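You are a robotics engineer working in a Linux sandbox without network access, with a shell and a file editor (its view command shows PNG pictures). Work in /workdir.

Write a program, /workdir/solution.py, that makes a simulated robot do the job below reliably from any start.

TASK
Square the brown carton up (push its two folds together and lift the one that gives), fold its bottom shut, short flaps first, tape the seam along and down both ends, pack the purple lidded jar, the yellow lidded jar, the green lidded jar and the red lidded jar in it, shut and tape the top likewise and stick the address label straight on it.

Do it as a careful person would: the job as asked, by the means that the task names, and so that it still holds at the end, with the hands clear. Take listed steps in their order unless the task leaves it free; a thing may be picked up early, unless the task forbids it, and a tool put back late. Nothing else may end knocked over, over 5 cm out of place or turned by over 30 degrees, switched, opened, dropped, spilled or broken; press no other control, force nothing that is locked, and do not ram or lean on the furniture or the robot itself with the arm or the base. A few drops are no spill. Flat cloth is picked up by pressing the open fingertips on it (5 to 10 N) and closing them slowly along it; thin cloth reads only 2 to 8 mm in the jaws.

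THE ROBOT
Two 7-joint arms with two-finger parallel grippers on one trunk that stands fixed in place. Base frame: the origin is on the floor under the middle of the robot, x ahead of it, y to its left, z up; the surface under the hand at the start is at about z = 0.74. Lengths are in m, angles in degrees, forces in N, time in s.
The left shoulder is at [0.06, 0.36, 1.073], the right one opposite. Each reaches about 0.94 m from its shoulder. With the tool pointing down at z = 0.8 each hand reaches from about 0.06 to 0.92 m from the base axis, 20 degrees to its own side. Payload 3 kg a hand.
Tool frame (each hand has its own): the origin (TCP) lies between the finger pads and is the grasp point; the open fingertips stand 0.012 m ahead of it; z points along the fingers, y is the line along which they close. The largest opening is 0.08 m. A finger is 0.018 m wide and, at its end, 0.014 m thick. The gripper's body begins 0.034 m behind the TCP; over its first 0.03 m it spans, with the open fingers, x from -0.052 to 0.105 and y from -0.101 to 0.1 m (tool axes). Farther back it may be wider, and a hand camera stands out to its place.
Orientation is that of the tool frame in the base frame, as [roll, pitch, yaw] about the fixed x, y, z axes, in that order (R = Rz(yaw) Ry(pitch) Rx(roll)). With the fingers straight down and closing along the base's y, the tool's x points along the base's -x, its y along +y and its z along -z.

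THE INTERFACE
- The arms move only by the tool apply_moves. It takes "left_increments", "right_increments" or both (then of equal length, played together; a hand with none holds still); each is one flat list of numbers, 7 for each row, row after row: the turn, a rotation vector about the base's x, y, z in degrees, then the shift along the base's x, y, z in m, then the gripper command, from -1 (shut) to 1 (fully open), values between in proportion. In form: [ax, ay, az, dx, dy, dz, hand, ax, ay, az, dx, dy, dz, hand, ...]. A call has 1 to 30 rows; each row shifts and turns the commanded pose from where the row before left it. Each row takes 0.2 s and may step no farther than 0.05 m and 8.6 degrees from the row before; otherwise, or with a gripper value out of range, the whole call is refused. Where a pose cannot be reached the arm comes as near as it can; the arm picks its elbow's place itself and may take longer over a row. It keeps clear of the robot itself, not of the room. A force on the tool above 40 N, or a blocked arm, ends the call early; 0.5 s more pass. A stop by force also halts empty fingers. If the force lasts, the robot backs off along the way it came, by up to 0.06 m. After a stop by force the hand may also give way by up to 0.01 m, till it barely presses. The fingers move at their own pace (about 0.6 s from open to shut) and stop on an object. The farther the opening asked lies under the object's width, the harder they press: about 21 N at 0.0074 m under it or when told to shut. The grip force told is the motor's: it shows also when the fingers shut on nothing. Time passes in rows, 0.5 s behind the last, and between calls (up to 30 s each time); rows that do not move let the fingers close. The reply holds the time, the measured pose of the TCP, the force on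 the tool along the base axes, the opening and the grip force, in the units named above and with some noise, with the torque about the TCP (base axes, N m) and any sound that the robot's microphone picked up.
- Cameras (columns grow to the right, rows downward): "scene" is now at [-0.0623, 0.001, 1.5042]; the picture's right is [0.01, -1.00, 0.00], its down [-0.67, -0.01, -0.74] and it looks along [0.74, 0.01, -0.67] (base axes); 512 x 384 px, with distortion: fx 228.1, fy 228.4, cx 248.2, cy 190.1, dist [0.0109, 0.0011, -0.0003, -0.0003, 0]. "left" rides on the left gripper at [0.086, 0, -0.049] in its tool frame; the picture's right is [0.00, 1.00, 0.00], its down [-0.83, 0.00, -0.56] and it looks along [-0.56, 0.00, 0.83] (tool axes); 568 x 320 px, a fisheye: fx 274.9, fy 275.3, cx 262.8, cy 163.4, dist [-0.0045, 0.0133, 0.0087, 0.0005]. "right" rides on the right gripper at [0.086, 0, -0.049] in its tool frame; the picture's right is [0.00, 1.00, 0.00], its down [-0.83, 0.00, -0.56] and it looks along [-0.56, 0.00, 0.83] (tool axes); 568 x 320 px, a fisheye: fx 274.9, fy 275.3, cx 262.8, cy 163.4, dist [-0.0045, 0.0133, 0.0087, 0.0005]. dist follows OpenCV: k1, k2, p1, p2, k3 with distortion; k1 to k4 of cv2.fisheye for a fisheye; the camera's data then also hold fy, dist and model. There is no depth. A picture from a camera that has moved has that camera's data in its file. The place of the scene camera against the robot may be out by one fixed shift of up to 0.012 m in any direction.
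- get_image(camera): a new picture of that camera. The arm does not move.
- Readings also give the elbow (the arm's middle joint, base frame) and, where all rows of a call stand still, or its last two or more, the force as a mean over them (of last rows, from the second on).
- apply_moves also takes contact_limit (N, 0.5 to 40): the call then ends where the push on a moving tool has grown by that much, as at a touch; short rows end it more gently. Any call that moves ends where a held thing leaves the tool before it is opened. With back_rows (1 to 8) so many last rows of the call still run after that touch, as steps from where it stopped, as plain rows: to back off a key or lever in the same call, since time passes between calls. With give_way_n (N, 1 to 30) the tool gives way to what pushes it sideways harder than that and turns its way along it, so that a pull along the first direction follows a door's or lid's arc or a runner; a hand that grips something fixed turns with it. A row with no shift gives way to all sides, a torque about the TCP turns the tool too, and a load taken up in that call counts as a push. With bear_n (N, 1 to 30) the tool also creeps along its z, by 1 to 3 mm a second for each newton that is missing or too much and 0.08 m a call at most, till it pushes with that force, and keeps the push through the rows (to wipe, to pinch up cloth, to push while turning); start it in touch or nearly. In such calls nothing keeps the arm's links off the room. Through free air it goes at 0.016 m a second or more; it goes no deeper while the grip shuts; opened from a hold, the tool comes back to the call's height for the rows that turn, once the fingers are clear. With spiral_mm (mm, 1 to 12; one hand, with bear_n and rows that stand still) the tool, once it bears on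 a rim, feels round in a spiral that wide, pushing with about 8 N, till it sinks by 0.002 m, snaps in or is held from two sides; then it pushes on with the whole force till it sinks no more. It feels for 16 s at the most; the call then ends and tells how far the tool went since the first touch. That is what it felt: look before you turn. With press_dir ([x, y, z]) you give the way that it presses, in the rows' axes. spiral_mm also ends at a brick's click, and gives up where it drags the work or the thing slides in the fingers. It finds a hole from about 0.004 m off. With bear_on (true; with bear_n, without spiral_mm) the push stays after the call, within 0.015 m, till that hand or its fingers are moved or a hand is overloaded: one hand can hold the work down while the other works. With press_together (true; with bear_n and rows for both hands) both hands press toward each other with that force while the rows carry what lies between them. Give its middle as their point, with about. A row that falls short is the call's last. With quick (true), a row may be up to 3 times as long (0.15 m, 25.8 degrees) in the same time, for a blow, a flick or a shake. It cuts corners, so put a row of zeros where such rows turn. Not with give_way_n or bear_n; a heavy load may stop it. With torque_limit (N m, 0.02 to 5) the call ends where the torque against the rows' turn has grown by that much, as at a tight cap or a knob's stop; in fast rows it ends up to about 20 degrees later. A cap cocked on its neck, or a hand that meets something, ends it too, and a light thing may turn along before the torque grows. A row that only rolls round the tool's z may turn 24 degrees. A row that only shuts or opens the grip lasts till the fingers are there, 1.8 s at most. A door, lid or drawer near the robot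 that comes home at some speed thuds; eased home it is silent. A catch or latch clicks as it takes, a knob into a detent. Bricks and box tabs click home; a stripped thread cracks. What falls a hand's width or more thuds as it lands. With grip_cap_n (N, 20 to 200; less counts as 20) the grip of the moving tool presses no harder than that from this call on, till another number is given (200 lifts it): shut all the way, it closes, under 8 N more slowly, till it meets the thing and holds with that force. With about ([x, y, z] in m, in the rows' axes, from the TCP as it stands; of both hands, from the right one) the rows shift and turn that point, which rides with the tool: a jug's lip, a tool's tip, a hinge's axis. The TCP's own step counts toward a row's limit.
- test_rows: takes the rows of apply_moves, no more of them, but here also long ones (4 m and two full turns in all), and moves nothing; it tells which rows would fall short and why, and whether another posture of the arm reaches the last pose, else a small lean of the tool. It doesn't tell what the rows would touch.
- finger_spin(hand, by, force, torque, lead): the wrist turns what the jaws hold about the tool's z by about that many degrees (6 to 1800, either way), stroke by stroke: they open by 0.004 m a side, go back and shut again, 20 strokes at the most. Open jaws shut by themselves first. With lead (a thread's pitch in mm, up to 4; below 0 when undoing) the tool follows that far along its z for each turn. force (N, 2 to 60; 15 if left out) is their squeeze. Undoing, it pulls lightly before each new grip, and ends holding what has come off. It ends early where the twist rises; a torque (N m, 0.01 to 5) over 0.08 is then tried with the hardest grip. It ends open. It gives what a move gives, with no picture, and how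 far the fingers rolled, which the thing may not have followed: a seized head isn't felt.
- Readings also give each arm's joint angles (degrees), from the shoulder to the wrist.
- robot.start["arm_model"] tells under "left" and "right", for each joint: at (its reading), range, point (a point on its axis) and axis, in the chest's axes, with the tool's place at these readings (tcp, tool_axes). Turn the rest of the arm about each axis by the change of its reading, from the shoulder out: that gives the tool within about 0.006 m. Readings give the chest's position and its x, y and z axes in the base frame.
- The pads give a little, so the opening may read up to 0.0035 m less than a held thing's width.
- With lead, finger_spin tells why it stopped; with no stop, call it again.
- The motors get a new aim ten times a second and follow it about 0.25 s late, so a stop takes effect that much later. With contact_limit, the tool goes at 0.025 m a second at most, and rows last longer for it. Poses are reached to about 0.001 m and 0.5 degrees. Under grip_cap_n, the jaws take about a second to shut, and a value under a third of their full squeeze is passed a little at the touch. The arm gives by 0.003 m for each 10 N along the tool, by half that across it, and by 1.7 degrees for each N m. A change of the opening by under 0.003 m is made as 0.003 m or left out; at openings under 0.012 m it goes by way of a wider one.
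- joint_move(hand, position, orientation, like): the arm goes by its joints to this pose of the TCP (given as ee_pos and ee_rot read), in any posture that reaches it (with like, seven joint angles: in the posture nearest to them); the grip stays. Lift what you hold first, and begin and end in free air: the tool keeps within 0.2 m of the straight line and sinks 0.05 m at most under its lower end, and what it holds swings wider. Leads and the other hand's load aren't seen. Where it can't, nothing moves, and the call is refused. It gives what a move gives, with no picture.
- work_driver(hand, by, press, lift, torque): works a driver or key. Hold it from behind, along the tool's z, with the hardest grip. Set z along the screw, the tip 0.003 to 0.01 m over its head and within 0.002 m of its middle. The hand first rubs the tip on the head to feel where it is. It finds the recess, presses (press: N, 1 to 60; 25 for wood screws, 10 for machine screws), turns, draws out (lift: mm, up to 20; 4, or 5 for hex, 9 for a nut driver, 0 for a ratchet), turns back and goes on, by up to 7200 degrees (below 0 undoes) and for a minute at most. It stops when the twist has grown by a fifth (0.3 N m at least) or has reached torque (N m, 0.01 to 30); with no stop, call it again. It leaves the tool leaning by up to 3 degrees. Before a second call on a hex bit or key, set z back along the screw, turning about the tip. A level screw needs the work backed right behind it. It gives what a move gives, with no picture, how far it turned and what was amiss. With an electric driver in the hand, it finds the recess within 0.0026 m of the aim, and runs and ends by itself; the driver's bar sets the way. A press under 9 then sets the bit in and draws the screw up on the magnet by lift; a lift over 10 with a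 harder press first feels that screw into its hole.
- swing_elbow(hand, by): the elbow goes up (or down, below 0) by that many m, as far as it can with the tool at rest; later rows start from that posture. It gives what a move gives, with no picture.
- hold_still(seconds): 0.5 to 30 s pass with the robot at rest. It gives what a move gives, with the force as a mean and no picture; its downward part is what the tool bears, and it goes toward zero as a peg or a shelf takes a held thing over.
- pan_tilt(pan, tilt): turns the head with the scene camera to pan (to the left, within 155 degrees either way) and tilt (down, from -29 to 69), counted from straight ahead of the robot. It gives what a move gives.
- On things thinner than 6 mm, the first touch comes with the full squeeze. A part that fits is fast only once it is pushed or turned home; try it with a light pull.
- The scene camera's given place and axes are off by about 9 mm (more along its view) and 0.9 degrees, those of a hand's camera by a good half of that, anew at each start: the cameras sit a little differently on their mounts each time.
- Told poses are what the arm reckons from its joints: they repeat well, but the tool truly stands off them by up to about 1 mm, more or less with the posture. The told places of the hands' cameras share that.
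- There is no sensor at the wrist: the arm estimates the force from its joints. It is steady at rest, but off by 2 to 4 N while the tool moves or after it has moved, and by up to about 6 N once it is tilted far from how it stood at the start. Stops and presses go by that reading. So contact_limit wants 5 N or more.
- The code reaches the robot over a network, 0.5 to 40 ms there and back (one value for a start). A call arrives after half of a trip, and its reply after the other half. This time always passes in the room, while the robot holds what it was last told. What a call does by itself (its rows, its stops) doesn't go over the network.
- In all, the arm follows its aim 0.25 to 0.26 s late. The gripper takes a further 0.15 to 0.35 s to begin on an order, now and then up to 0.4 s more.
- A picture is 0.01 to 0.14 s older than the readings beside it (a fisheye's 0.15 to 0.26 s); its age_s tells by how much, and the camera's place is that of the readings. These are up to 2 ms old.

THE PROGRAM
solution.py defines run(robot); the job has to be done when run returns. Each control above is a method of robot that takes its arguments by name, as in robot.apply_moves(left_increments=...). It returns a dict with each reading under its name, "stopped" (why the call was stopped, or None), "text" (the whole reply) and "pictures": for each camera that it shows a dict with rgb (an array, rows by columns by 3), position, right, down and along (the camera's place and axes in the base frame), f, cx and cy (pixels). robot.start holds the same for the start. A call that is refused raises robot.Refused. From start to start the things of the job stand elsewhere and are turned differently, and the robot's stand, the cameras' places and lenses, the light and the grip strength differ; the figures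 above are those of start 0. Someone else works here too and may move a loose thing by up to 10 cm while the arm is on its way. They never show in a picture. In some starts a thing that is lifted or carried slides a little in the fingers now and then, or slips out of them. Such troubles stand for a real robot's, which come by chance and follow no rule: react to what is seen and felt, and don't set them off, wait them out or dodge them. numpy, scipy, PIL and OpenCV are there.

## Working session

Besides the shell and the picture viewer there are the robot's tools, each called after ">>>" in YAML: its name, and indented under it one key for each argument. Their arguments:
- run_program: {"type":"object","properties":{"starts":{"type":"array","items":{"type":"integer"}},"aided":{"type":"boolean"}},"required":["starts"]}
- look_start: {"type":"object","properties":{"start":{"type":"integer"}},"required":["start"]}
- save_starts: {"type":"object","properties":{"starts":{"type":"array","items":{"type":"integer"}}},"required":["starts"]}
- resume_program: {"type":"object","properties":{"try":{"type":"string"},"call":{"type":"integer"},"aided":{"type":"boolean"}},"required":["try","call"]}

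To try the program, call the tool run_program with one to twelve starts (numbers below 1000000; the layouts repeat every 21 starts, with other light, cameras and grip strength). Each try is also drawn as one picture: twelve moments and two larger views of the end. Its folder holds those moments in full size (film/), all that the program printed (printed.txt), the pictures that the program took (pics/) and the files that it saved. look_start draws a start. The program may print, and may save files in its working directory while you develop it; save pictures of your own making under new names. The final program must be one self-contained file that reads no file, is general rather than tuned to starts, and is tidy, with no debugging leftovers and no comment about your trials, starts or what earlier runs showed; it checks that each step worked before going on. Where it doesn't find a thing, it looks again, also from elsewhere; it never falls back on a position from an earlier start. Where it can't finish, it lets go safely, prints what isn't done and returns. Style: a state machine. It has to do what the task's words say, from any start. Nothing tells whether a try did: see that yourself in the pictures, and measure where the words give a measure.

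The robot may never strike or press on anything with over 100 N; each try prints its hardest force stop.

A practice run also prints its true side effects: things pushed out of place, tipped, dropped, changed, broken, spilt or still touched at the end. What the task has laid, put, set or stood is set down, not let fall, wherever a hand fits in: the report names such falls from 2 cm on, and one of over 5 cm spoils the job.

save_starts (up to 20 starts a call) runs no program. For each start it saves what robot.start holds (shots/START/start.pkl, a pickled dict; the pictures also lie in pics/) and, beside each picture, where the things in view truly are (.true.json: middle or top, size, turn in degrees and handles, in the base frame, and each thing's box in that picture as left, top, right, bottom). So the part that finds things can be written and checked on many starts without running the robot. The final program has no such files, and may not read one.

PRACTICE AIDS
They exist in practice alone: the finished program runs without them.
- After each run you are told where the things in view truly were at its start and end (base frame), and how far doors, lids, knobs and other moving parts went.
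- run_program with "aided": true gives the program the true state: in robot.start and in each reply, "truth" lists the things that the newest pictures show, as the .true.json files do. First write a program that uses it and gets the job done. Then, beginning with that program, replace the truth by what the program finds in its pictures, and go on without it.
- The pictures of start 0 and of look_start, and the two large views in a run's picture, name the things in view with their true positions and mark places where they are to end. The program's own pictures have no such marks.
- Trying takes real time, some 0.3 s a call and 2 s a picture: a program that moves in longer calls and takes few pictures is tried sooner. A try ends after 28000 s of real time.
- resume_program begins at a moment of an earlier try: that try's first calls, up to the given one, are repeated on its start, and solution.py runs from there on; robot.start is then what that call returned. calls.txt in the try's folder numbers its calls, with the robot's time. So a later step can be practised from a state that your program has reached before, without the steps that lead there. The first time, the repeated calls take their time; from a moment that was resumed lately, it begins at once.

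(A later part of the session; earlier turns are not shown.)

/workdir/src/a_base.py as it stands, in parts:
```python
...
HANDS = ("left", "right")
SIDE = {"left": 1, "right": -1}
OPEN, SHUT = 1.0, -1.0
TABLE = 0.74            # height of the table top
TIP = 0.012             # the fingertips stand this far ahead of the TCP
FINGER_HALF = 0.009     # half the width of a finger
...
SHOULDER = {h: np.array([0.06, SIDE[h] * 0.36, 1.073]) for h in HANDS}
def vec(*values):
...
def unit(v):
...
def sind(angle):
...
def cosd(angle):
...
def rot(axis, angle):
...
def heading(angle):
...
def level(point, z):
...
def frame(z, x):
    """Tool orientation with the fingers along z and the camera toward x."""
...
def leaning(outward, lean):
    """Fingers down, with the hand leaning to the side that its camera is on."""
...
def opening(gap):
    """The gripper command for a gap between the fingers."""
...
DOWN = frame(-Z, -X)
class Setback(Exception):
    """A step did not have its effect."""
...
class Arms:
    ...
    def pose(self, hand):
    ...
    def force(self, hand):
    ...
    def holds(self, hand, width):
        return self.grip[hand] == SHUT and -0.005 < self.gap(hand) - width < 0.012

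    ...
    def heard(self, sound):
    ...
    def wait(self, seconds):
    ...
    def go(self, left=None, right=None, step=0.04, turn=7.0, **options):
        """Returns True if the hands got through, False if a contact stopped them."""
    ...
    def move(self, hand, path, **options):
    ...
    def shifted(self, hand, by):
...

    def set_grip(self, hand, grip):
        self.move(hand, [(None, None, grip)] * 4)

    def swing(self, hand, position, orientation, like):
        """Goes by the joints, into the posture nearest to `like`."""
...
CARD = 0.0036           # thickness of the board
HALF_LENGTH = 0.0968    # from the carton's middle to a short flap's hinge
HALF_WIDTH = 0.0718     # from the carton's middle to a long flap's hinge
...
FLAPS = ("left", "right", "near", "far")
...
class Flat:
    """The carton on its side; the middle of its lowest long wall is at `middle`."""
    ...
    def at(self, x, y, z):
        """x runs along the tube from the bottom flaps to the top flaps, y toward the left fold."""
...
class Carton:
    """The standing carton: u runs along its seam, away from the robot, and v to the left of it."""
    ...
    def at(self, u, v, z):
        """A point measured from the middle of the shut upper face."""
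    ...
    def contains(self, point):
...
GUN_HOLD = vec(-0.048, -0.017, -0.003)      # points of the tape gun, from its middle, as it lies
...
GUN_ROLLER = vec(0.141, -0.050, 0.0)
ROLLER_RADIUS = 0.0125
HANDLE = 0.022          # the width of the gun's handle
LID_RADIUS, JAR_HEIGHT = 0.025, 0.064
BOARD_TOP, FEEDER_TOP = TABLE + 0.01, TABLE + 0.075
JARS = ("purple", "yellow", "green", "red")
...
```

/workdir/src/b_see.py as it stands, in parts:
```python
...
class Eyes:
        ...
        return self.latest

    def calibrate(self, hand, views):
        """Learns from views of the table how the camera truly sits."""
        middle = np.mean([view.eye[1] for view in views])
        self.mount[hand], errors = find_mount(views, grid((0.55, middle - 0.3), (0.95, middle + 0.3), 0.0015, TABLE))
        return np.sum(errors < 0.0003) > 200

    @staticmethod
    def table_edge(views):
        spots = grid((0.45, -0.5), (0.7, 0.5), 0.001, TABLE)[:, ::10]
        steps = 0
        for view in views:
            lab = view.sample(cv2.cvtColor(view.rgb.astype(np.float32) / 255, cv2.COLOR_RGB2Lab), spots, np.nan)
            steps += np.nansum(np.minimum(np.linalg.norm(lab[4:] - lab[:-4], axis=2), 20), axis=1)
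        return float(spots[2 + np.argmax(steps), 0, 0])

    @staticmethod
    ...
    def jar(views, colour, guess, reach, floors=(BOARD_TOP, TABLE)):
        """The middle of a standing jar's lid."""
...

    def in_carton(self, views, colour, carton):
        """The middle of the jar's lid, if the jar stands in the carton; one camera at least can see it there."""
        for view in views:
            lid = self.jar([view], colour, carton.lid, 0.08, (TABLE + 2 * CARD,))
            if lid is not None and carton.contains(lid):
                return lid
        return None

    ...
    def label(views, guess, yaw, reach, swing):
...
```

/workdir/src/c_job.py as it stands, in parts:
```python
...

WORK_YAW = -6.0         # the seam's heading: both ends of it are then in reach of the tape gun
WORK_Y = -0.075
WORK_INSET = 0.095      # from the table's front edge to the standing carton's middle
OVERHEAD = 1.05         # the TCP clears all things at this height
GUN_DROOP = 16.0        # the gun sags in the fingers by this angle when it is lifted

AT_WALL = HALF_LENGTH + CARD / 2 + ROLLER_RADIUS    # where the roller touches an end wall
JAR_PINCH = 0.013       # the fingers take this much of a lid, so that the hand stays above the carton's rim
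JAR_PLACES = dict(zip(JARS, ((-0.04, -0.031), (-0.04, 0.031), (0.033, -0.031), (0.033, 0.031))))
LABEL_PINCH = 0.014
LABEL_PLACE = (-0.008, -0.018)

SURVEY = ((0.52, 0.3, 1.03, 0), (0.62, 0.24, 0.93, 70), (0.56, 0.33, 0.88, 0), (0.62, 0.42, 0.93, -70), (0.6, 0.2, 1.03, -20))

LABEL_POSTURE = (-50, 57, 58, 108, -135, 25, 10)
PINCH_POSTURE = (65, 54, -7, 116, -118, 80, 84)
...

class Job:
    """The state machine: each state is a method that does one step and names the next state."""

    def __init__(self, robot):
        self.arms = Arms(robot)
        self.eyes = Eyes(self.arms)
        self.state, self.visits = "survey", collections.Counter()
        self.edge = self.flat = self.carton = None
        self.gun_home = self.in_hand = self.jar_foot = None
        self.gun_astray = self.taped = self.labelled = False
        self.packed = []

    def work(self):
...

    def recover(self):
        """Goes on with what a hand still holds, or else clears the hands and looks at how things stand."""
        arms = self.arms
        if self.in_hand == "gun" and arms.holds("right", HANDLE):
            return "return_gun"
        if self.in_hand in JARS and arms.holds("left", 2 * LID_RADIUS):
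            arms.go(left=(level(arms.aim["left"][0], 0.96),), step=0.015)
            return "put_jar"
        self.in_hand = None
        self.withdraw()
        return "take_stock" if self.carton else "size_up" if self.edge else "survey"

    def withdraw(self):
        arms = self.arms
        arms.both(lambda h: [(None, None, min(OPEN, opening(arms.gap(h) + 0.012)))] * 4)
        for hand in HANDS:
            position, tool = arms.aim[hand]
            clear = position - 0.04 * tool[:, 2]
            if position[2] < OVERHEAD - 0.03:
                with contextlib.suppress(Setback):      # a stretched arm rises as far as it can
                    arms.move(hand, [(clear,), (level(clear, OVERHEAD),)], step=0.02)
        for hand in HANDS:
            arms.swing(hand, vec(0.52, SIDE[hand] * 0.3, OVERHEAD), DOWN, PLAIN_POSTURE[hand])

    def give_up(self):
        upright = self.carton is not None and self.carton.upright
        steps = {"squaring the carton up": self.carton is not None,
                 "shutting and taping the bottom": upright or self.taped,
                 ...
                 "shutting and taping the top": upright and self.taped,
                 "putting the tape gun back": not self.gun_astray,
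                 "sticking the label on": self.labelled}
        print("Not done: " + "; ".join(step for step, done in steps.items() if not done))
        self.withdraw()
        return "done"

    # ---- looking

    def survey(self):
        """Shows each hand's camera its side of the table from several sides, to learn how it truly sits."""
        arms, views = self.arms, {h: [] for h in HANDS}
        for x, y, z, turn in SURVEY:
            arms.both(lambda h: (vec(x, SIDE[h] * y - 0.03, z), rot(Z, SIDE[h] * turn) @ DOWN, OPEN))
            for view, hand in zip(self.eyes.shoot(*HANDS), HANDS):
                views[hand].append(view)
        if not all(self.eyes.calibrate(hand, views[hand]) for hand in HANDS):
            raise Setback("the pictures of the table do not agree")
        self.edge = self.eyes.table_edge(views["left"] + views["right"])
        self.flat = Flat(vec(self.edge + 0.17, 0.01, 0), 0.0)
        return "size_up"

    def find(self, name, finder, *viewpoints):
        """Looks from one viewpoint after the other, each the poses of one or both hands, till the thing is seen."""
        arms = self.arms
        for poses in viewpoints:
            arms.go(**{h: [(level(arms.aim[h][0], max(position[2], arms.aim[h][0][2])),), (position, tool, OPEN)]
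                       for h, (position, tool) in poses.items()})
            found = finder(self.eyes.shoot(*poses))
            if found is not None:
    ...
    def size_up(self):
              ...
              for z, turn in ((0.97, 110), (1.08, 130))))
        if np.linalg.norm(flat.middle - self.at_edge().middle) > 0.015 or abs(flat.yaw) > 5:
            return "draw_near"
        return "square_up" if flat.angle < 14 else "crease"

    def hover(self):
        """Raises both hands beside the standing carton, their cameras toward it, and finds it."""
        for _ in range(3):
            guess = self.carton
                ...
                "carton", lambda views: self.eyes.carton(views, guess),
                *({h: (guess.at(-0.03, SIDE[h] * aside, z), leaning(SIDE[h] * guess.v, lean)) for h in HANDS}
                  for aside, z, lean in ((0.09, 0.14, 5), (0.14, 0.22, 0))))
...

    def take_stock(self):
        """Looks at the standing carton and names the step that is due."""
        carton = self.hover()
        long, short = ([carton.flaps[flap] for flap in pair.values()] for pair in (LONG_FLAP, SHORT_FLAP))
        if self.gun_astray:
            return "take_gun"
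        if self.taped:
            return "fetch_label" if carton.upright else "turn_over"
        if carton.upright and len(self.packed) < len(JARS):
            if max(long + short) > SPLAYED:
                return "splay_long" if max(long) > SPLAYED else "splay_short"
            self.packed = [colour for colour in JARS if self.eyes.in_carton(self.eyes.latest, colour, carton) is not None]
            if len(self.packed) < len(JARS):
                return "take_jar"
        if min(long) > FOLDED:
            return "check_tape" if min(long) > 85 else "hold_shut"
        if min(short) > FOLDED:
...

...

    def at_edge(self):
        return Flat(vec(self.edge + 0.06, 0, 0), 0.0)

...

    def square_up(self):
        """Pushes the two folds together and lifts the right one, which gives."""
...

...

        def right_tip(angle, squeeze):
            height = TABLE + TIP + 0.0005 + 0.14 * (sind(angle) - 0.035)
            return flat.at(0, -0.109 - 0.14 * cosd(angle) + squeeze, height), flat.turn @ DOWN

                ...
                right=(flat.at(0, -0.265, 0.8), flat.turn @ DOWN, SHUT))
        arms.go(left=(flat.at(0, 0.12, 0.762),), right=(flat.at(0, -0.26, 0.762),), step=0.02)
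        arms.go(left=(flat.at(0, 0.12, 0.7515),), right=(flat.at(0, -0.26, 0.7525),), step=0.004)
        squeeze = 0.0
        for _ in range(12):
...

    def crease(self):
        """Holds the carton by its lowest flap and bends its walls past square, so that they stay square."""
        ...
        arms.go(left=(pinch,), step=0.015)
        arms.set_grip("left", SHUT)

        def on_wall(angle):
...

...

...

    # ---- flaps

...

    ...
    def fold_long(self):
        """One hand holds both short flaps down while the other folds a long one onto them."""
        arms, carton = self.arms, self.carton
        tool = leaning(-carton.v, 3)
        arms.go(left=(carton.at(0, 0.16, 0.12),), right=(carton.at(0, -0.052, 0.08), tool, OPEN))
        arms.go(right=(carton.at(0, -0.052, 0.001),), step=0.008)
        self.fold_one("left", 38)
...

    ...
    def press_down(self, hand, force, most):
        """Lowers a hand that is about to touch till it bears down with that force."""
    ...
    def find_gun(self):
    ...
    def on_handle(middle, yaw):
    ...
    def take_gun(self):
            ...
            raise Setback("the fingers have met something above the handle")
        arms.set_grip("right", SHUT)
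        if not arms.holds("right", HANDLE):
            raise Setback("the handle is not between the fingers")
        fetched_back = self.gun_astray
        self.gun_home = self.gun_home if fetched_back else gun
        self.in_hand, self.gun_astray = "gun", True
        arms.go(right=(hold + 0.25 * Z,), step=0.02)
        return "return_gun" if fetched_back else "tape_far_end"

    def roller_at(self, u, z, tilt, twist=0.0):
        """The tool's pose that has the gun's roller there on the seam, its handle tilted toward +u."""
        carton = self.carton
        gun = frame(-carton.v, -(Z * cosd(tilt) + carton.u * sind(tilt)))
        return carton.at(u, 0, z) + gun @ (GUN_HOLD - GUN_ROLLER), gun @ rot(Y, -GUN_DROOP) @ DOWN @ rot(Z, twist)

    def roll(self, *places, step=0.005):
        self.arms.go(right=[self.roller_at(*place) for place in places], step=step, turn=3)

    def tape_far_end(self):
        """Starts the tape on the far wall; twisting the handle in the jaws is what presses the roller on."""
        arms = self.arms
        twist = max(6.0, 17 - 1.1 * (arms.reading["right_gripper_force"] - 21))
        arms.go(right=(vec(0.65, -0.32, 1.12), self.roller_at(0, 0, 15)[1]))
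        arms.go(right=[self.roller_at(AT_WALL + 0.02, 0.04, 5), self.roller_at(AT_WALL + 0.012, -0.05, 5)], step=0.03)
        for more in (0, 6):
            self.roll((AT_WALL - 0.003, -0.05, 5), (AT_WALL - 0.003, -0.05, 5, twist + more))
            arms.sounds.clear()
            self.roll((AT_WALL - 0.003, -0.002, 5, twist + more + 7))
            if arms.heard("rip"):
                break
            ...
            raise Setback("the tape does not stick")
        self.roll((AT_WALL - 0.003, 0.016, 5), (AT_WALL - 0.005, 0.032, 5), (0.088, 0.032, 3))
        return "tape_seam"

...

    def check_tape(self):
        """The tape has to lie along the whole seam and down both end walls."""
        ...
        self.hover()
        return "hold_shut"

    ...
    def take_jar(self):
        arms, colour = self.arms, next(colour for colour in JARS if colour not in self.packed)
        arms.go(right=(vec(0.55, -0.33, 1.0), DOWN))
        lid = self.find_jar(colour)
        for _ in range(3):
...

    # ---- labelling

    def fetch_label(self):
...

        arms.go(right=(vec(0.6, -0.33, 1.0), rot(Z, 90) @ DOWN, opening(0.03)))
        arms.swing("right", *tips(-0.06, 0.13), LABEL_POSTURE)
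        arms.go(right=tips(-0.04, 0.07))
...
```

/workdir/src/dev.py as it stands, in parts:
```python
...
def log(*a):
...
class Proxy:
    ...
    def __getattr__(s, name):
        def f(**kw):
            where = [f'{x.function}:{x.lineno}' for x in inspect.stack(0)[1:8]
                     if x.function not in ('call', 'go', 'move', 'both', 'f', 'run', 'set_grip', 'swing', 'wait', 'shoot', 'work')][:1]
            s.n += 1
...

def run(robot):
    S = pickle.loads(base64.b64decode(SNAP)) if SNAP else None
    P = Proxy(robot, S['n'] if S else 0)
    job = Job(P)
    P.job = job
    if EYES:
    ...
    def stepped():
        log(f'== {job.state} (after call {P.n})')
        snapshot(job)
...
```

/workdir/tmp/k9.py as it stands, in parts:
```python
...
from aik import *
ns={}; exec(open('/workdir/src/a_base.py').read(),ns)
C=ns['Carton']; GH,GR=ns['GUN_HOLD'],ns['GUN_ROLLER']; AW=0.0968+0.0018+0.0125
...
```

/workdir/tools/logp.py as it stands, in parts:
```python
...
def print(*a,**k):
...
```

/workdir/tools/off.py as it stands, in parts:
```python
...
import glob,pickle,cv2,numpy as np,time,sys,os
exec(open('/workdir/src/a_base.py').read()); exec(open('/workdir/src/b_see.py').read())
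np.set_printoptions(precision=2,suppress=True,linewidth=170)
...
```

```bash
cd /workdir; cp -r src tmp/src_060b; python3 - <<'EOF'
import re
p='/workdir/src/a_base.py'; s=open(p).read()
def rep(a,b,n=1):
    global s
    assert s.count(a)>=1,a
    assert n==0 or s.count(a)==n,(a,s.count(a))
    s=s.replace(a,b)
rep("self.grip[hand] == SHUT and -0.005 < self.gap(hand) - width < 0.012","self.grip[hand] == SHUT and 0.6 * width < self.gap(hand) < width + 0.012")
rep('''    def set_grip(self, hand, grip):''','''    def bear_down(self, hand, path, force, **options):
        """Follows the path at whatever height keeps up the push."""
        self.move(hand, path, bear_n=force, press_dir=[0, 0, -1], **options)
        position, tool = self.aim[hand]
        self.aim[hand] = (level(position, self.pose(hand)[0][2]), tool)

    def set_grip(self, hand, grip):''')
rep("HANDLE = 0.022          # the width of the gun's handle","HANDLE = 0.022          # the width of the gun's handle\nGUN_WEIGHT = 3.7")
open(p,'w').write(s)

p='/workdir/src/c_job.py'; s=open(p).read()
rep('''WORK_YAW = -6.0         # the seam's heading: both ends of it are then in reach of the tape gun
WORK_Y = -0.075
WORK_INSET = 0.095      # from the table's front edge to the standing carton's middle
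''','''# Where the carton stands, bottom up and upright, to have both ends of its seam in reach of the tape gun:
# its middle's distance from the table's front edge, its y and the seam's heading.
WORK_SPOT = {False: (0.103, -0.064, -6.0), True: (0.09, -0.075, -4.0)}
''')
rep('''AT_WALL = HALF_LENGTH''','''ROLLER_PUSH = 7.5
AT_WALL = HALF_LENGTH''')
rep("LABEL_PLACE = (-0.008, -0.018)","LABEL_PLACE = (-0.004, -0.028)")
rep('''SURVEY = ((0.52, 0.3, 1.03, 0), (0.62, 0.24, 0.93, 70), (0.56, 0.33, 0.88, 0), (0.62, 0.42, 0.93, -70), (0.6, 0.2, 1.03, -20))
''','''SURVEY = ((0.52, 0.3, 1.03, 0), (0.62, 0.24, 0.93, 70), (0.56, 0.33, 0.88, 0), (0.62, 0.42, 0.93, -70),
          (0.6, 0.2, 1.03, -20))
''')
rep('''

class Job:''','''
Load = collections.namedtuple("Load", "name hand width origin")


class Job:''')
rep('''        self.gun_home = self.in_hand = self.jar_foot = None
''','''        self.gun_home = self.load = self.jar_foot = None
        self.jut = self.hanging = 0.0
''')
a=s.index("    def recover(self):"); b=s.index("    def withdraw(self):")
s=s[:a]+'''    def recover(self):
        """Goes on with what a hand still holds, or else clears the hands and looks at how things stand."""
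        arms, load = self.arms, self.load
        if load is None or not arms.holds(load.hand, load.width):
            self.load = None
            self.withdraw()
            return "take_stock" if self.carton else "size_up" if self.edge else "survey"
        with contextlib.suppress(Setback):
            arms.move(load.hand, arms.shifted(load.hand, 0.12 * Z), step=0.015)
        if load.name in JARS:
            arms.go(left=(vec(0.6, 0.25, 0.98),), step=0.025)
            self.hover("right")
            return "put_jar"
        return "stand_carton" if load.name == "carton" else "return_gun"

'''+s[b:]
rep('''        print("Not done: " + "; ".join(step for step, done in steps.items() if not done))
        self.withdraw()
        return "done"
''','''        print("Not done: " + "; ".join(step for step, done in steps.items() if not done))
        if self.load:
            hand, (position, tool) = self.load.hand, self.load.origin
            self.arms.move(hand, [(position + 0.15 * Z, tool), (position + 0.02 * Z,)], step=0.02)
            self.set_down(position)
        self.withdraw()
        return "done"

    # ---- holding

    def grasp(self, name, hand, width):
        """Shuts the hand on a thing and lifts it a little, to see that it holds."""
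        arms = self.arms
        arms.set_grip(hand, SHUT)
        if not arms.holds(hand, width):
            raise Setback(f"the {name} is not between the fingers")
        self.load = Load(name, hand, width, arms.aim[hand])
        arms.move(hand, arms.shifted(hand, 0.03 * Z), step=0.01)

    def set_down(self, place):
        """Lowers the load till it is there or stands on something, and lets it go."""
        _, hand, width, _ = self.load
        self.arms.move(hand, (place,), step=0.004, contact_limit=12)
        self.load = None
        self.arms.set_grip(hand, opening(min(0.06, width + 0.026)))
''')
rep('''        if np.linalg.norm(flat.middle - self.at_edge().middle) > 0.015 or abs(flat.yaw) > 5:
            return "draw_near"
        return "square_up" if flat.angle < 14 else "crease"

    def hover(self):
        """Raises both hands beside the standing carton, their cameras toward it, and finds it."""
''','''        off = np.abs(flat.middle - self.at_edge().middle)
        if flat.angle < 14:
            return "square_up" if off.max() < 0.013 and abs(flat.yaw) < 5 else "draw_near"
        return "pinch_flap" if off[0] < 0.025 and off[1] < 0.06 and abs(flat.yaw) < 12 else "draw_near"

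    def hover(self, *hands):
        """Raises the hands beside the standing carton, their cameras toward it, and finds it."""
''')
rep('''leaning(SIDE[h] * guess.v, lean)) for h in HANDS}''','''leaning(SIDE[h] * guess.v, lean)) for h in hands}''')
rep("        carton = self.hover()\n","        carton = self.hover(*HANDS)\n")
rep('''            return "fetch_label" if carton.upright else "turn_over"
''','''            return "fetch_label" if carton.upright else "turn_over"
        if carton.shut:
            return "check_tape"
''')
rep('''            return "check_tape" if min(long) > 85 else "hold_shut"''','''            return "hold_shut"''')
rep('''            self.packed = [colour for colour in JARS if self.eyes.in_carton(self.eyes.latest, colour, carton) is not None]
''','''            self.packed = [colour for colour in JARS if self.eyes.in_carton(self.eyes.latest, colour, carton)]
''')
a=s.index("    def at_edge(self):"); b=s.index("    def square_up(self):")
s=s[:a]+'''    def at_edge(self, angle=2.0):
        return Flat(vec(self.edge + 0.06, 0, 0), 0.0, angle)

    def on_work_spot(self, upright):
        inset, y, yaw = WORK_SPOT[upright]
        return Carton(vec(self.edge + inset, y, 0), yaw, upright)

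    def draw_near(self):
        """Slides the lying carton square to the table's edge, till its bottom flaps overhang it."""
        arms, flat, goal = self.arms, self.flat, self.at_edge(self.flat.angle)
        angle = flat.angle if flat.angle > 45 else 2.0
        spot, top = (-0.01, -0.015 - 0.07 * cosd(angle)), TABLE + 2 * CARD + 0.14 * sind(angle) + TIP
        arms.go(left=(vec(0.6, 0.25, 0.97),),
                right=[(flat.at(*spot, top + 0.1), flat.turn @ DOWN, OPEN), (flat.at(*spot, top + 0.011),)])
        arms.go(right=(flat.at(*spot, top - 0.006),), step=0.005)
        arms.go(right=(goal.at(*spot, top - 0.006), DOWN), step=0.015, turn=3)
        self.flat = goal
        return "size_up"

'''+s[b:]
rep("height = TABLE + TIP + 0.0005 + 0.14","height = TABLE + TIP + 0.0013 + 0.14")
rep('''        arms.go(left=(flat.at(0, 0.12, 0.762),), right=(flat.at(0, -0.26, 0.762),), step=0.02)
        arms.go(left=(flat.at(0, 0.12, 0.7515),), right=(flat.at(0, -0.26, 0.7525),), step=0.004)
''','''        for left, right, step in ((0.762, 0.762, 0.02), (0.7545, 0.7545, 0.003), (0.7515, 0.7533, 0.001)):
            arms.go(left=(flat.at(0, 0.12, left),), right=(flat.at(0, -0.26, right),), step=step)
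''')
a=s.index("    def crease(self):"); b=s.index("    # ---- flaps")
s=s[:a]+'''    def pinch_flap(self):
        """Takes the carton by its lowest flap, where that overhangs the table."""
        arms, flat = self.arms, self.flat
        pinch, back = flat.at(-0.1055, -0.015, TABLE + CARD / 2), -flat.turn[:, 0]
        arms.go(left=(vec(0.45, 0.1, 0.95), DOWN, opening(0.016)), right=(flat.at(-0.05, -0.28, 0.95), DOWN))
        arms.swing("left", pinch + 0.06 * back + 0.03 * Z, flat.turn @ frame(X, Y), PINCH_POSTURE)
        arms.go(left=(pinch + 0.04 * back,))
        arms.go(left=(pinch,), step=0.015)
        arms.set_grip("left", SHUT)
        if not arms.holds("left", CARD):
            raise Setback("the flap is not between the fingers")
        return "crease" if flat.angle < SQUARE else "upend"

    def crease(self):
        """Bends the walls past square and holds them there, so that they stay square."""
        arms, flat = self.arms, self.flat

        def on_wall(angle):
            if angle < 90:
                return (flat.at(-0.02, -0.112 - 0.14 * cosd(angle), 0.754 + max(0.0, 0.14 * sind(angle) - 0.025)),)
            return (flat.at(-0.02, -0.110 - 0.11 * cosd(angle), 0.754 + 0.11 * sind(angle) + (angle - 90) / 20000),)

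        arms.go(right=[(flat.at(-0.02, -0.27, 0.92), flat.turn @ DOWN, SHUT), (flat.at(-0.02, -0.26, 0.775),)])
        arms.go(right=[on_wall(angle) for angle in (20, 30, 42, 55, 70, 85, 100, 112, 125, 132)], step=0.015)
        arms.wait(25)
        arms.go(right=[on_wall(angle) for angle in (120, 100, 80, 70)], step=0.03)
        flat.angle = 86.0
        flat.angle = self.find("opened carton", lambda views: self.eyes.flat(views, flat),
                               *({"right": (flat.at(-0.04, y, z), leaning(heading(-110), 0))}
                                 for y, z in ((-0.19, 1.0), (-0.25, 1.06)))).angle
        return "crease" if flat.angle < SQUARE else "upend"

    def upend(self):
        """Swings the carton up, till it hangs from the flap."""
        arms, flat = self.arms, self.flat
        pinch, tool = arms.aim["left"]
        ahead, across = flat.turn[:, 0], flat.turn[:, 1]
        arms.go(right=(vec(0.55, -0.44, 1.0), DOWN))
        self.grasp("carton", "left", CARD)
        arms.go(left=[(pinch + 0.06 * sind(a) * ahead + (0.04 + 0.226 * sind(a)) * Z, rot(across, a) @ tool)
                      for a in range(0, 91, 15)])
        return "stand_carton"

    def stand_carton(self):
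        """Stands the carton, bottom up, on the work spot."""
        carton = self.on_work_spot(upright=False)
        place = carton.at(0.007, -HALF_WIDTH, 0.0572)
        self.arms.go(left=(place + 0.04 * Z, frame(-Z, -carton.u)))
        self.arms.go(left=(place + 0.015 * Z,), step=0.01)
        self.carton = carton
        self.set_down(place)
        return "take_stock"

'''+s[b:]
rep("GUN_DROOP = 16.0 ","SQUARE = 72.0           # walls that rest at this angle are pushed square by their flaps\nGUN_DROOP = 16.0 ")
a=s.index('''        arms.set_grip("right", SHUT)
        if not arms.holds("right", HANDLE):'''); b=s.index("    def tape_far_end(self):")
s=s[:a]+'''        fetched_back = self.gun_astray
        self.gun_home = self.gun_home if fetched_back else gun
        self.gun_astray, self.jut = True, 0.0
        self.grasp("tape gun", "right", HANDLE)
        arms.go(right=(hold + 0.25 * Z,), step=0.025)
        return "return_gun" if fetched_back else "tape_far_end"

    def roller_at(self, u, z, tilt, twist=0.0):
        """The tool's pose that has the gun's roller there on the seam, its handle tilted toward +u."""
        carton = self.carton
        gun = frame(-carton.v, -(Z * cosd(tilt) + carton.u * sind(tilt)))
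        return (carton.at(u, 0, z) + gun @ (GUN_HOLD - GUN_ROLLER - self.jut * X),
                gun @ rot(Y, -GUN_DROOP) @ DOWN @ rot(Z, twist))

    def roll(self, *places, step=0.005):
        self.arms.go(right=[self.roller_at(*place) for place in places], step=step, turn=3)

    def roll_on_lid(self, *places):
        """Rolls under a steady push; the hand's height then tells how far the gun has slid in the fingers."""
        arms, path = self.arms, [self.roller_at(u, ROLLER_RADIUS, tilt) for u, tilt in places]
        arms.bear_down("right", path, max(1.0, ROLLER_PUSH + GUN_WEIGHT + self.hanging), step=0.005, turn=3)
        self.jut += (arms.aim["right"][0] - path[-1][0])[2] / cosd(places[-1][1])
        if self.jut < -0.025:
            raise Setback("the lid is not under the roller")

'''+s[b:]
a=s.index('''        self.roll((AT_WALL - 0.003, 0.016, 5), (AT_WALL - 0.005, 0.032, 5)'''); b=s.index("    def check_tape(self):")
s=s[:a]+'''        self.roll((AT_WALL - 0.003, 0.016, 5), (AT_WALL - 0.005, 0.036, 5), (0.088, 0.036, 3))
        self.jut, self.hanging = 0.036 - ROLLER_RADIUS, arms.force("right")[2]
        return "tape_seam"

    def tape_seam(self):
        """Halfway, the tape holds the flaps, and the left hand goes aside to hold the carton by its rim."""
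        arms, carton = self.arms, self.carton
        carton.shut, carton.flaps = True, dict.fromkeys(FLAPS, 90.0)
        self.roll_on_lid(*[(0.088, 3)] * 12)
        self.roll_on_lid((0.02, 3))
        tool = leaning(carton.v, 40)
        rim = carton.at(0.02, 0.055, 0) - tool @ vec(FINGER_HALF, 0, TIP)
        arms.go(left=arms.shifted("left", 0.02 * Z), step=0.01)
        arms.go(left=[arms.shifted("left", 0.05 * Z), (carton.at(-0.1, 0.12, 0.08), rot(Z, -45) @ arms.aim["left"][1]),
                      (rim + 0.05 * Z + 0.04 * carton.v, tool, opening(0.05)), (rim + 0.008 * Z,)])
        self.press_down("left", 22, 0.035)
        self.roll_on_lid((-0.02, -4), (-0.055, -14))
        self.roll_on_lid((-0.082, -23))
        return "tape_near_end"

    def tape_near_end(self):
        """Rolls down the near wall, pressing till the jaws just give, and breaks the tape off."""
        arms, carton = self.arms, self.carton
        depth, tilt = -0.008, -84
        self.roll((-0.094, 0.009, -28), (-0.106, 0.014, -42), (depth - AT_WALL, 0.008, -62), (depth - AT_WALL, -0.008, tilt),
                  step=0.008)
        gap, rest = arms.gap("right"), arms.force("right") @ carton.u
        for z in (-0.008, -0.019, -0.03, -0.041, -0.052):
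            self.roll((depth - AT_WALL, z, tilt))
            while depth < 0.02 and arms.gap("right") < gap + 0.001:
                push = rest - arms.force("right") @ carton.u
                if push > ROLLER_PUSH - 1:
                    break
                depth += 0.004 if push < 2 else 0.002
                self.roll((depth - AT_WALL, z, tilt))
        arms.sounds.clear()
        self.roll((-AT_WALL - 0.02, -0.052, -70), (-AT_WALL - 0.04, -0.03, -50), (-AT_WALL - 0.04, 0.07, -25), step=0.012)
        if not arms.heard("snap"):
            raise Setback("the tape has not parted")
        arms.go(left=arms.shifted("left", 0.02 * Z), step=0.01)
        arms.go(left=(carton.at(0, 0.16, 0.14), leaning(carton.v, 10)))
        return "return_gun"

    def return_gun(self):
        arms, (middle, yaw) = self.arms, self.gun_home
        hold, tool = self.on_handle(middle - self.jut * heading(yaw), yaw)
        if arms.aim["right"][1][2, 2] > -0.7:
            arms.go(right=(vec(0.6, -0.32, 1.12), self.roller_at(0, 0, 15)[1]))
        arms.go(right=[(hold + 0.25 * Z, tool), (hold + 0.06 * Z,)])
        arms.go(right=(hold + 0.025 * Z,), step=0.01)
        self.set_down(hold)
        arms.go(right=(hold + 0.08 * Z,))
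        lies = self.find_gun()
        self.gun_astray = np.linalg.norm(lies[0] - middle) > 0.03 or abs(lies[1] - yaw) > 15
        return "take_stock"

'''+s[b:]
rep('''            return "take_stock"
        self.hover()
        return "hold_shut"''','''            return "take_stock"
        self.hover(*HANDS)
        return "hold_shut"''')
rep('''        arms, carton = self.arms, self.carton

        goal = Carton(vec(self.edge + WORK_INSET - 0.005, WORK_Y, 0), WORK_YAW + 2, upright=True)
''','''        arms, carton, goal = self.arms, self.carton, self.on_work_spot(upright=True)
''')
a=s.index('''        arms.set_grip("left", SHUT)
        if not arms.holds("left", 2 * LID_RADIUS):'''); b=s.index("    # ---- labelling")
s=s[:a]+'''        self.jar_foot = tool.T @ (lid - JAR_HEIGHT * Z - hold)
        self.grasp(colour, "left", 2 * LID_RADIUS)
        arms.go(left=(level(hold + 0.03 * unit(SHOULDER["left"] - hold), 0.96),), step=0.025)
        return "put_jar"

    def put_jar(self):
        arms, carton = self.arms, self.carton
        u, v = JAR_PLACES[self.load.name]
        tool = leaning(-np.sign(v) * carton.v, 0)
        place = level(carton.at(u, v, 0), TABLE + 2 * CARD) - tool @ self.jar_foot
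        arms.go(right=(vec(0.55, -0.33, 1.0), DOWN))
        arms.go(left=(level(place, 0.96), tool), step=0.025)
        if not arms.go(left=(place + 0.016 * Z,), step=0.005, contact_limit=12):
            raise Setback("the jar has met something on its way into the carton")
        self.set_down(place)
        arms.go(left=(place + 0.05 * Z,), step=0.01)
        arms.go(left=[(level(place, 0.96),), (carton.at(-0.03, 0.06, 0.14), DOWN)])
        return "take_stock"

'''+s[b:]
rep('''        arms, colour = self.arms, next(colour for colour in JARS if colour not in self.packed)
        arms.go(right=(vec(0.55, -0.33, 1.0), DOWN))
''','''        arms, colour = self.arms, next(colour for colour in JARS if colour not in self.packed)
''')
rep('''        arms.go(right=(vec(0.6, -0.33, 1.0), rot(Z, 90) @ DOWN, opening(0.03)))
''','''        arms.go(left=(self.carton.at(0, 0.2, 0.14),), right=(vec(0.6, -0.33, 1.0), rot(Z, 90) @ DOWN, opening(0.03)))
''')
rep('''        self.hover()
        self.labelled = self.eyes.label(self.eyes.latest, carton.at(*LABEL_PLACE, 0), carton.yaw, 0.03, 16) is not None
        return "stand_clear"
''','''        return "check_label"

    def check_label(self):
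        carton = self.hover(*HANDS)
        seen = self.eyes.label(self.eyes.latest, carton.at(*LABEL_PLACE, 0), carton.yaw, 0.04, 40)
        if seen is None:
            raise Setback("the label is not on the lid")
        self.labelled = abs(seen[1] - carton.yaw) < 5
        return "stand_clear" if self.labelled else "give_up"
''')
rep('"sticking the label on": self.labelled','"sticking the label on straight": self.labelled')
s+='''

def run(robot):
    Job(robot).work()
'''
open(p,'w').write(s)

p='/workdir/src/b_see.py'; s=open(p).read()
a=s.index("    def in_carton("); b=s.index("    @staticmethod\n    def gun(")
s=s[:a]+'''    def in_carton(self, views, colour, carton):
        """Whether the jar stands in the carton; one camera at least can see it there."""
        lids = (self.jar([view], colour, carton.lid, 0.08, (TABLE + 2 * CARD,)) for view in views)
        return any(lid is not None and carton.contains(lid) for lid in lids)

'''+s[b:]
open(p,'w').write(s)
EOF
grep -n "in_hand\|WORK_YAW\|WORK_Y\b\|WORK_INSET\|self.hover()" src/*.py; python3 tools/build.py strict=0
```

```text
(no output)
```

```bash
cd /workdir; cat > tools/ed.py <<'EOF'
class F:
    def __init__(s,name): s.p='/workdir/src/'+name; s.s=open(s.p).read()
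    def rep(s,a,b,n=1):
        assert s.s.count(a)==n,(a,s.s.count(a)); s.s=s.s.replace(a,b); return s
    def span(s,a,b,new):
        i=s.s.index(a); j=s.s.index(b,i); s.s=s.s[:i]+new+s.s[j:]; return s
    def save(s): open(s.p,'w').write(s.s)
EOF
cd tools; python3 - <<'EOF'
from ed import F
F('a_base.py').rep("self.grip[hand] == SHUT and 0.6 * width < self.gap(hand) < width + 0.012","self.grip[hand] == SHUT and -min(0.005, width / 2) < self.gap(hand) - width < 0.012").save()
f=F('c_job.py')
f.rep('''        arms, load = self.arms, self.load
        if load is None''','''        arms, load = self.arms, self.load
        arms.wait(1)
        if load is None''')
f.rep('''        self.jut += (arms.aim["right"][0] - path[-1][0])[2] / cosd(places[-1][1])
        if self.jut < -0.025:
            raise Setback("the lid is not under the roller")
''','''        rise = (arms.aim["right"][0] - path[-1][0])[2] / cosd(places[-1][1])
        if self.jut + rise < -0.025:
            raise Setback("the lid is not under the roller")
        self.jut += rise
''')
f.save()
f=F('dev.py')
f.rep("        log(f'== {job.state} (after call {P.n})')","        log(f'== {job.state} (after call {P.n})' + (f' jut {job.jut * 1000:.1f} hang {job.hanging:.1f}' if job.state in ('tape_near_end', 'return_gun') else ''))")
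f.rep("'shoot', 'work')]","'shoot', 'work', 'bear_down')]")
f.save()
EOF
cd ..; sed -i 's/roll:\\d+ \\|R/roll(?:_on_lid)?:\\d+ \\|R/' tools/tapestat.py; grep -n "roll" tools/tapestat.py; python3 tools/build.py strict=0
```

```text
11:        m=re.search(r'roll(?:_on_lid)?:\d+ \|R \[[^]]*\] F\[([^]]*)\] g([\d.]+)',l) or re.search(r'tape_far_end:\d+ \|R \[8[^]]*\] F\[([^]]*)\] g([\d.]+)',l)
```

>>> run_program:
  starts: [14,15,30]
  aided: true

```text
start 14: the program ran to its end; ended at 140 s after 70 calls; force stops 0; side effects: jam carton front bottom is still touched; picture: runs/062_start14/film.png
truly, at the start (base frame, m): brown carton middle [0.728, 0.019, 0.742], turned -101.0 degrees; purple lidded jar middle [0.762, 0.29, 0.782], turned -98.0 degrees; brown carton inside top [0.684, 0.028, 0.813], turned -101.0 degrees; yellow lidded jar middle [0.762, 0.2, 0.782], turned -80.0 degrees; green lidded jar middle [0.848, 0.29, 0.782], turned -85.0 degrees; red lidded jar middle [0.848, 0.2, 0.782], turned -102.0 degrees; address label middle [0.85, -0.278, 0.815], turned -96.0 degrees; brown carton back wall middle [0.7, -0.118, 0.751], turned to 178.0 degrees (shut 90.0, open 0.0); brown carton back bottom flap middle [0.615, -0.101, 0.751], turned to 0.0 degrees (shut 90.0, open 0.0); brown carton back top flap middle [0.784, -0.136, 0.751], turned to 0.0 degrees (shut 90.0, open 0.0); brown carton front bottom flap middle [0.643, 0.036, 0.742], turned to 0.0 degrees (shut 90.0, open 0.0); brown carton left wall middle [0.733, 0.043, 0.748], turned to 2.0 degrees (shut 90.0, open 0.0); brown carton left bottom flap middle [0.652, 0.06, 0.748], turned to 0.0 degrees (shut 90.0, open 0.0); brown carton front top flap middle [0.812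, 0.001, 0.742], turned to 0.0 degrees (shut 90.0, open 0.0); brown carton left top flap middle [0.813, 0.027, 0.748], turned to 0.0 degrees (shut 90.0, open 0.0); parcel board middle [0.805, 0.245, 0.745], turned -90.0 degrees
truly, at the end (base frame, m): brown carton middle [0.566, 0.002, 0.902], turned -90.0 degrees; purple lidded jar middle [0.762, 0.29, 0.782], turned -98.0 degrees; brown carton inside top [0.64, 0.001, 0.943], turned -90.0 degrees; yellow lidded jar middle [0.762, 0.2, 0.782], turned -80.0 degrees; green lidded jar middle [0.848, 0.29, 0.782], turned -85.0 degrees; red lidded jar middle [0.848, 0.2, 0.782], turned -102.0 degrees; address label middle [0.85, -0.278, 0.815], turned -96.0 degrees; brown carton front bottom flap middle [0.569, 0.001, 0.988], turned to -3.1 degrees (shut 90.0, open 0.0); brown carton right bottom flap middle [0.642, -0.1, 0.98], turned to -0.0 degrees (shut 90.0, open 0.0); brown carton left bottom flap middle [0.643, 0.094, 0.981], turned to 0.0 degrees (shut 90.0, open 0.0); brown carton back bottom flap middle [0.714, -0.007, 0.98], turned to 0.0 degrees (shut 90.0, open 0.0); brown carton right wall middle [0.637, -0.099, 0.897], turned to 86.8 degrees (shut 90.0, open 0.0); brown carton left wall middle [0.638, 0.094, 0.899], turned to 86.8 degrees (shut 90.0, open 0.0); brown carton back wall middle [0.709, -0.007, 0.894], turned to 93.2 degrees (shut 90.0, open 0.0); brown carton front top flap middle [0.561, 0.002, 0.816], turned to 0.0 degrees (shut 90.0, open 0.0); brown carton right top flap middle [0.632, -0.099, 0.815], turned to -0.0 degrees (shut 90.0, open 0.0)
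truly, parts that move: brown carton back wall turns from 90 (shut) to 0 (open) degrees: 178 at the start, 47.1 to 178 on the way, 93.2 at the end; brown carton back bottom flap turns from 90 (shut) to 0 (open) degrees: 0 at the start, 0 to 0 on the way, 0 at the end; brown carton back top flap turns from 90 (shut) to 0 (open) degrees: 0 at the start, 0 to 0 on the way, 0 at the end; brown carton front bottom flap turns from 90 (shut) to 0 (open) degrees: 0 at the start, -3.1 to 0.1 on the way, -3.1 at the end; brown carton left wall turns from 90 (shut) to 0 (open) degrees: 2 at the start, 2 to 89 on the way, 86.8 at the end; brown carton left bottom flap turns from 90 (shut) to 0 (open) degrees: 0 at the start, 0 to 0 on the way, 0 at the end; brown carton front top flap turns from 90 (shut) to 0 (open) degrees: 0 at the start, 0 to 0 on the way, 0 at the end; brown carton left top flap turns from 90 (shut) to 0 (open) degrees: 0 at the start, 0 to 0 on the way, 0 at the end

start 15: the program ran to its end; ended at 136 s after 70 calls; force stops 0; side effects: jam carton front bottom is still touched; picture: runs/062_start15/film.png
truly, at the start (base frame, m): brown carton middle [0.723, 0.021, 0.742], turned -97.0 degrees; purple lidded jar middle [0.756, 0.284, 0.782], turned -88.0 degrees; brown carton inside top [0.678, 0.027, 0.813], turned -97.0 degrees; yellow lidded jar middle [0.772, 0.195, 0.782], turned -70.0 degrees; green lidded jar middle [0.84, 0.3, 0.782], turned -75.0 degrees; red lidded jar middle [0.857, 0.211, 0.782], turned -92.0 degrees; address label middle [0.852, -0.296, 0.815], turned -89.0 degrees; brown carton back bottom flap middle [0.619, -0.106, 0.751], turned to 0.0 degrees (shut 90.0, open 0.0); brown carton back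 wall middle [0.704, -0.117, 0.751], turned to 178.0 degrees (shut 90.0, open 0.0); brown carton front bottom flap middle [0.637, 0.033, 0.742], turned to 0.0 degrees (shut 90.0, open 0.0); brown carton back top flap middle [0.79, -0.129, 0.751], turned to 0.0 degrees (shut 90.0, open 0.0); brown carton left bottom flap middle [0.644, 0.057, 0.748], turned to 0.0 degrees (shut 90.0, open 0.0); parcel board middle [0.806, 0.248, 0.745], turned -80.0 degrees; brown carton left wall middle [0.726, 0.046, 0.748], turned to 2.0 degrees (shut 90.0, open 0.0); brown carton front top flap middle [0.808, 0.01, 0.742], turned to 0.0 degrees (shut 90.0, open 0.0); brown carton left top flap middle [0.808, 0.036, 0.748], turned to 0.0 degrees (shut 90.0, open 0.0)
truly, at the end (base frame, m): brown carton middle [0.566, 0.002, 0.902], turned -90.0 degrees; purple lidded jar middle [0.756, 0.284, 0.782], turned -88.0 degrees; brown carton inside top [0.64, 0.001, 0.942], turned -90.0 degrees; yellow lidded jar middle [0.772, 0.195, 0.782], turned -70.0 degrees; green lidded jar middle [0.84, 0.3, 0.782], turned -75.0 degrees; red lidded jar middle [0.857, 0.211, 0.782], turned -92.0 degrees; address label middle [0.852, -0.296, 0.815], turned -89.0 degrees; brown carton front bottom flap middle [0.569, 0.001, 0.988], turned to -3.1 degrees (shut 90.0, open 0.0); brown carton right bottom flap middle [0.642, -0.098, 0.98], turned to -0.0 degrees (shut 90.0, open 0.0); brown carton left bottom flap middle [0.642, 0.096, 0.98], turned to 0.0 degrees (shut 90.0, open 0.0); brown carton back bottom flap middle [0.714, -0.003, 0.98], turned to 0.0 degrees (shut 90.0, open 0.0); brown carton right wall middle [0.638, -0.098, 0.898], turned to 88.1 degrees (shut 90.0, open 0.0); brown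 carton left wall middle [0.638, 0.096, 0.898], turned to 88.1 degrees (shut 90.0, open 0.0); brown carton back wall middle [0.709, -0.003, 0.894], turned to 91.9 degrees (shut 90.0, open 0.0); brown carton front top flap middle [0.561, 0.002, 0.816], turned to 0.0 degrees (shut 90.0, open 0.0); brown carton right top flap middle [0.633, -0.098, 0.816], turned to -0.0 degrees (shut 90.0, open 0.0)
truly, parts that move: brown carton back bottom flap turns from 90 (shut) to 0 (open) degrees: 0 at the start, 0 to 0 on the way, 0 at the end; brown carton back wall turns from 90 (shut) to 0 (open) degrees: 178 at the start, 45.8 to 178 on the way, 91.9 at the end; brown carton front bottom flap turns from 90 (shut) to 0 (open) degrees: 0 at the start, -3.1 to 0.2 on the way, -3.1 at the end; brown carton back top flap turns from 90 (shut) to 0 (open) degrees: 0 at the start, 0 to 0 on the way, 0 at the end; brown carton left bottom flap turns from 90 (shut) to 0 (open) degrees: 0 at the start, 0 to 0 on the way, 0 at the end; brown carton left wall turns from 90 (shut) to 0 (open) degrees: 2 at the start, 2 to 90.5 on the way, 88.1 at the end; brown carton front top flap turns from 90 (shut) to 0 (open) degrees: 0 at the start, 0 to 0.1 on the way, 0 at the end; brown carton left top flap turns from 90 (shut) to 0 (open) degrees: 0 at the start, 0 to 0 on the way, 0 at the end

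start 30: the program ran to its end; ended at 129 s after 69 calls; force stops 0; side effects: jam carton front bottom is still touched; picture: runs/062_start30/film.png
truly, at the start (base frame, m): brown carton middle [0.727, 0.029, 0.742], turned -88.0 degrees; purple lidded jar middle [0.76, 0.312, 0.782], turned -96.0 degrees; brown carton inside top [0.683, 0.028, 0.813], turned -88.0 degrees; yellow lidded jar middle [0.763, 0.222, 0.782], turned -78.0 degrees; green lidded jar middle [0.846, 0.315, 0.782], turned -83.0 degrees; red lidded jar middle [0.849, 0.225, 0.782], turned -100.0 degrees; address label middle [0.818, -0.289, 0.815], turned -99.0 degrees; brown carton back bottom flap middle [0.646, -0.114, 0.751], turned to 0.0 degrees (shut 90.0, open 0.0); brown carton back wall middle [0.732, -0.111, 0.751], turned to 178.0 degrees (shut 90.0, open 0.0); parcel board middle [0.804, 0.269, 0.745], turned -88.0 degrees; brown carton front bottom flap middle [0.641, 0.026, 0.742], turned to 0.0 degrees (shut 90.0, open 0.0); brown carton left bottom flap middle [0.644, 0.051, 0.748], turned to 0.0 degrees (shut 90.0, open 0.0); brown carton back top flap middle [0.819, -0.108, 0.751], turned to 0.0 degrees (shut 90.0, open 0.0); brown carton left wall middle [0.726, 0.054, 0.748], turned to 2.0 degrees (shut 90.0, open 0.0); label feeder middle [0.844, -0.293, 0.777], turned -99.0 degrees; brown carton left top flap middle [0.809, 0.057, 0.748], turned to 0.0 degrees (shut 90.0, open 0.0)
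truly, at the end (base frame, m): brown carton middle [0.565, 0.001, 0.901], turned -90.0 degrees; purple lidded jar middle [0.76, 0.312, 0.782], turned -96.0 degrees; brown carton inside top [0.64, 0.001, 0.942], turned -90.0 degrees; yellow lidded jar middle [0.763, 0.222, 0.782], turned -78.0 degrees; green lidded jar middle [0.846, 0.315, 0.782], turned -83.0 degrees; red lidded jar middle [0.849, 0.225, 0.782], turned -100.0 degrees; address label middle [0.818, -0.289, 0.815], turned -99.0 degrees; brown carton front bottom flap middle [0.568, 0.0, 0.987], turned to -3.1 degrees (shut 90.0, open 0.0); brown carton right bottom flap middle [0.641, -0.1, 0.978], turned to -0.0 degrees (shut 90.0, open 0.0); brown carton left bottom flap middle [0.642, 0.094, 0.981], turned to 0.0 degrees (shut 90.0, open 0.0); brown carton back bottom flap middle [0.714, -0.007, 0.979], turned to 0.0 degrees (shut 90.0, open 0.0); brown carton right wall middle [0.637, -0.099, 0.896], turned to 87.1 degrees (shut 90.0, open 0.0); brown carton left wall middle [0.638, 0.095, 0.898], turned to 87.1 degrees (shut 90.0, open 0.0); brown carton back wall middle [0.709, -0.006, 0.893], turned to 92.9 degrees (shut 90.0, open 0.0); brown carton front top flap middle [0.561, 0.002, 0.815], turned to 0.0 degrees (shut 90.0, open 0.0); brown carton right top flap middle [0.632, -0.098, 0.814], turned to -0.0 degrees (shut 90.0, open 0.0)
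truly, parts that move: brown carton back bottom flap turns from 90 (shut) to 0 (open) degrees: 0 at the start, 0 to 0 on the way, 0 at the end; brown carton back wall turns from 90 (shut) to 0 (open) degrees: 178 at the start, 46.6 to 178 on the way, 92.9 at the end; brown carton front bottom flap turns from 90 (shut) to 0 (open) degrees: 0 at the start, -3.1 to 0.1 on the way, -3.1 at the end; brown carton left bottom flap turns from 90 (shut) to 0 (open) degrees: 0 at the start, 0 to 0 on the way, 0 at the end; brown carton back top flap turns from 90 (shut) to 0 (open) degrees: 0 at the start, 0 to 0 on the way, 0 at the end; brown carton left wall turns from 90 (shut) to 0 (open) degrees: 2 at the start, 2 to 89.4 on the way, 87.1 at the end; brown carton left top flap turns from 90 (shut) to 0 (open) degrees: 0 at the start, 0 to 0 on the way, 0 at the end; brown carton right bottom flap turns from 90 (shut) to 0 (open) degrees: -0 at the start, -0 to -0 on the way, -0 at the end
```

```bash
cd /workdir; tail -32 runs/062_start14/log.txt | cut -c1-200
```

```text
58 t88 pinch_flap:1001 |L [509,-15,742] F[1.4,-3.0,2.7] g16.7 T[-0.27,0.62,0.17]
59 t90 pinch_flap:1002 |L [509,-15,742] F[1.6,-2.8,2.9] g3.2 T[-0.2,0.62,0.17]
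== crease (after call 59)
60 t92 crease:1016 |R [593,-260,774] F[0.1,-0.1,1.3] g0.0
61 t97 crease:1017 |R [593,-37,837] F[0.7,-3.0,1.1] g0.0
62 t123 crease:1018 |L [509,-15,742] F[3.4,-2.8,2.4] g3.2 T[-0.2,0.56,0.38] |R [593,-37,837] F[0.5,-2.5,0.6] g0.0
63 t125 crease:1019 |R [593,-160,858] F[-1.1,-0.3,1.0] g0.0
64 t129 find:882 |R [574,-189,998] F[0.5,0.4,0.7] g79.7
   FLAT [615,0] yaw -0.3 angle 89 score [[0.36]] ERR [0.4,-1.1,-0.3]
== upend (after call 66)
67 t133 upend:1031 |R [549,-440,998] F[0.4,0.2,0.7] g79.7
68 t134 grasp:850 |L [509,-15,742] F[3.7,-3.1,3.1] g3.2 T[-0.16,0.66,0.27]
69 t135 grasp:854 |L [509,-15,772] F[3.1,-1.0,0.1] g3.2 T[-0.29,0.57,-0.04]
70 t140 upend:1033 |L [568,-16,1008] F[-0.4,0.1,-1.1] g3.2
== stand_carton (after call 70)
Traceback (most recent call last):
  File "solution.py", line 1722, in run
    job.work()
    ~~~~~~~~^^
  File "solution.py", line 789, in work
    self.state = self.step()
                 ~~~~~~~~~^^
  File "solution.py", line 1704, in stepped
    snapshot(job)
    ~~~~~~~~^^^^^
  File "solution.py", line 1669, in snapshot
    pickle.dump(dict(n=A.robot.n, job={k: plain(v) for k, v in keep.items()}, eyes={k: plain(v) for k, v in eyes.items()},
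    ~~~~~~~~~~~^^^^^^^^^^^^^^^^^^^^^^^^^^^^^^^^^^^^^^^^^^^^^^^^^^^^^^^^^^^^^^^^^^^^^^^^^^^^^^^^^^^^^^^^^^^^^^^^^^^^^^^^^^^
_pickle.PicklingError: Can't pickle <class '<run_path>.Load'>: import of module '<run_path>' failed
```

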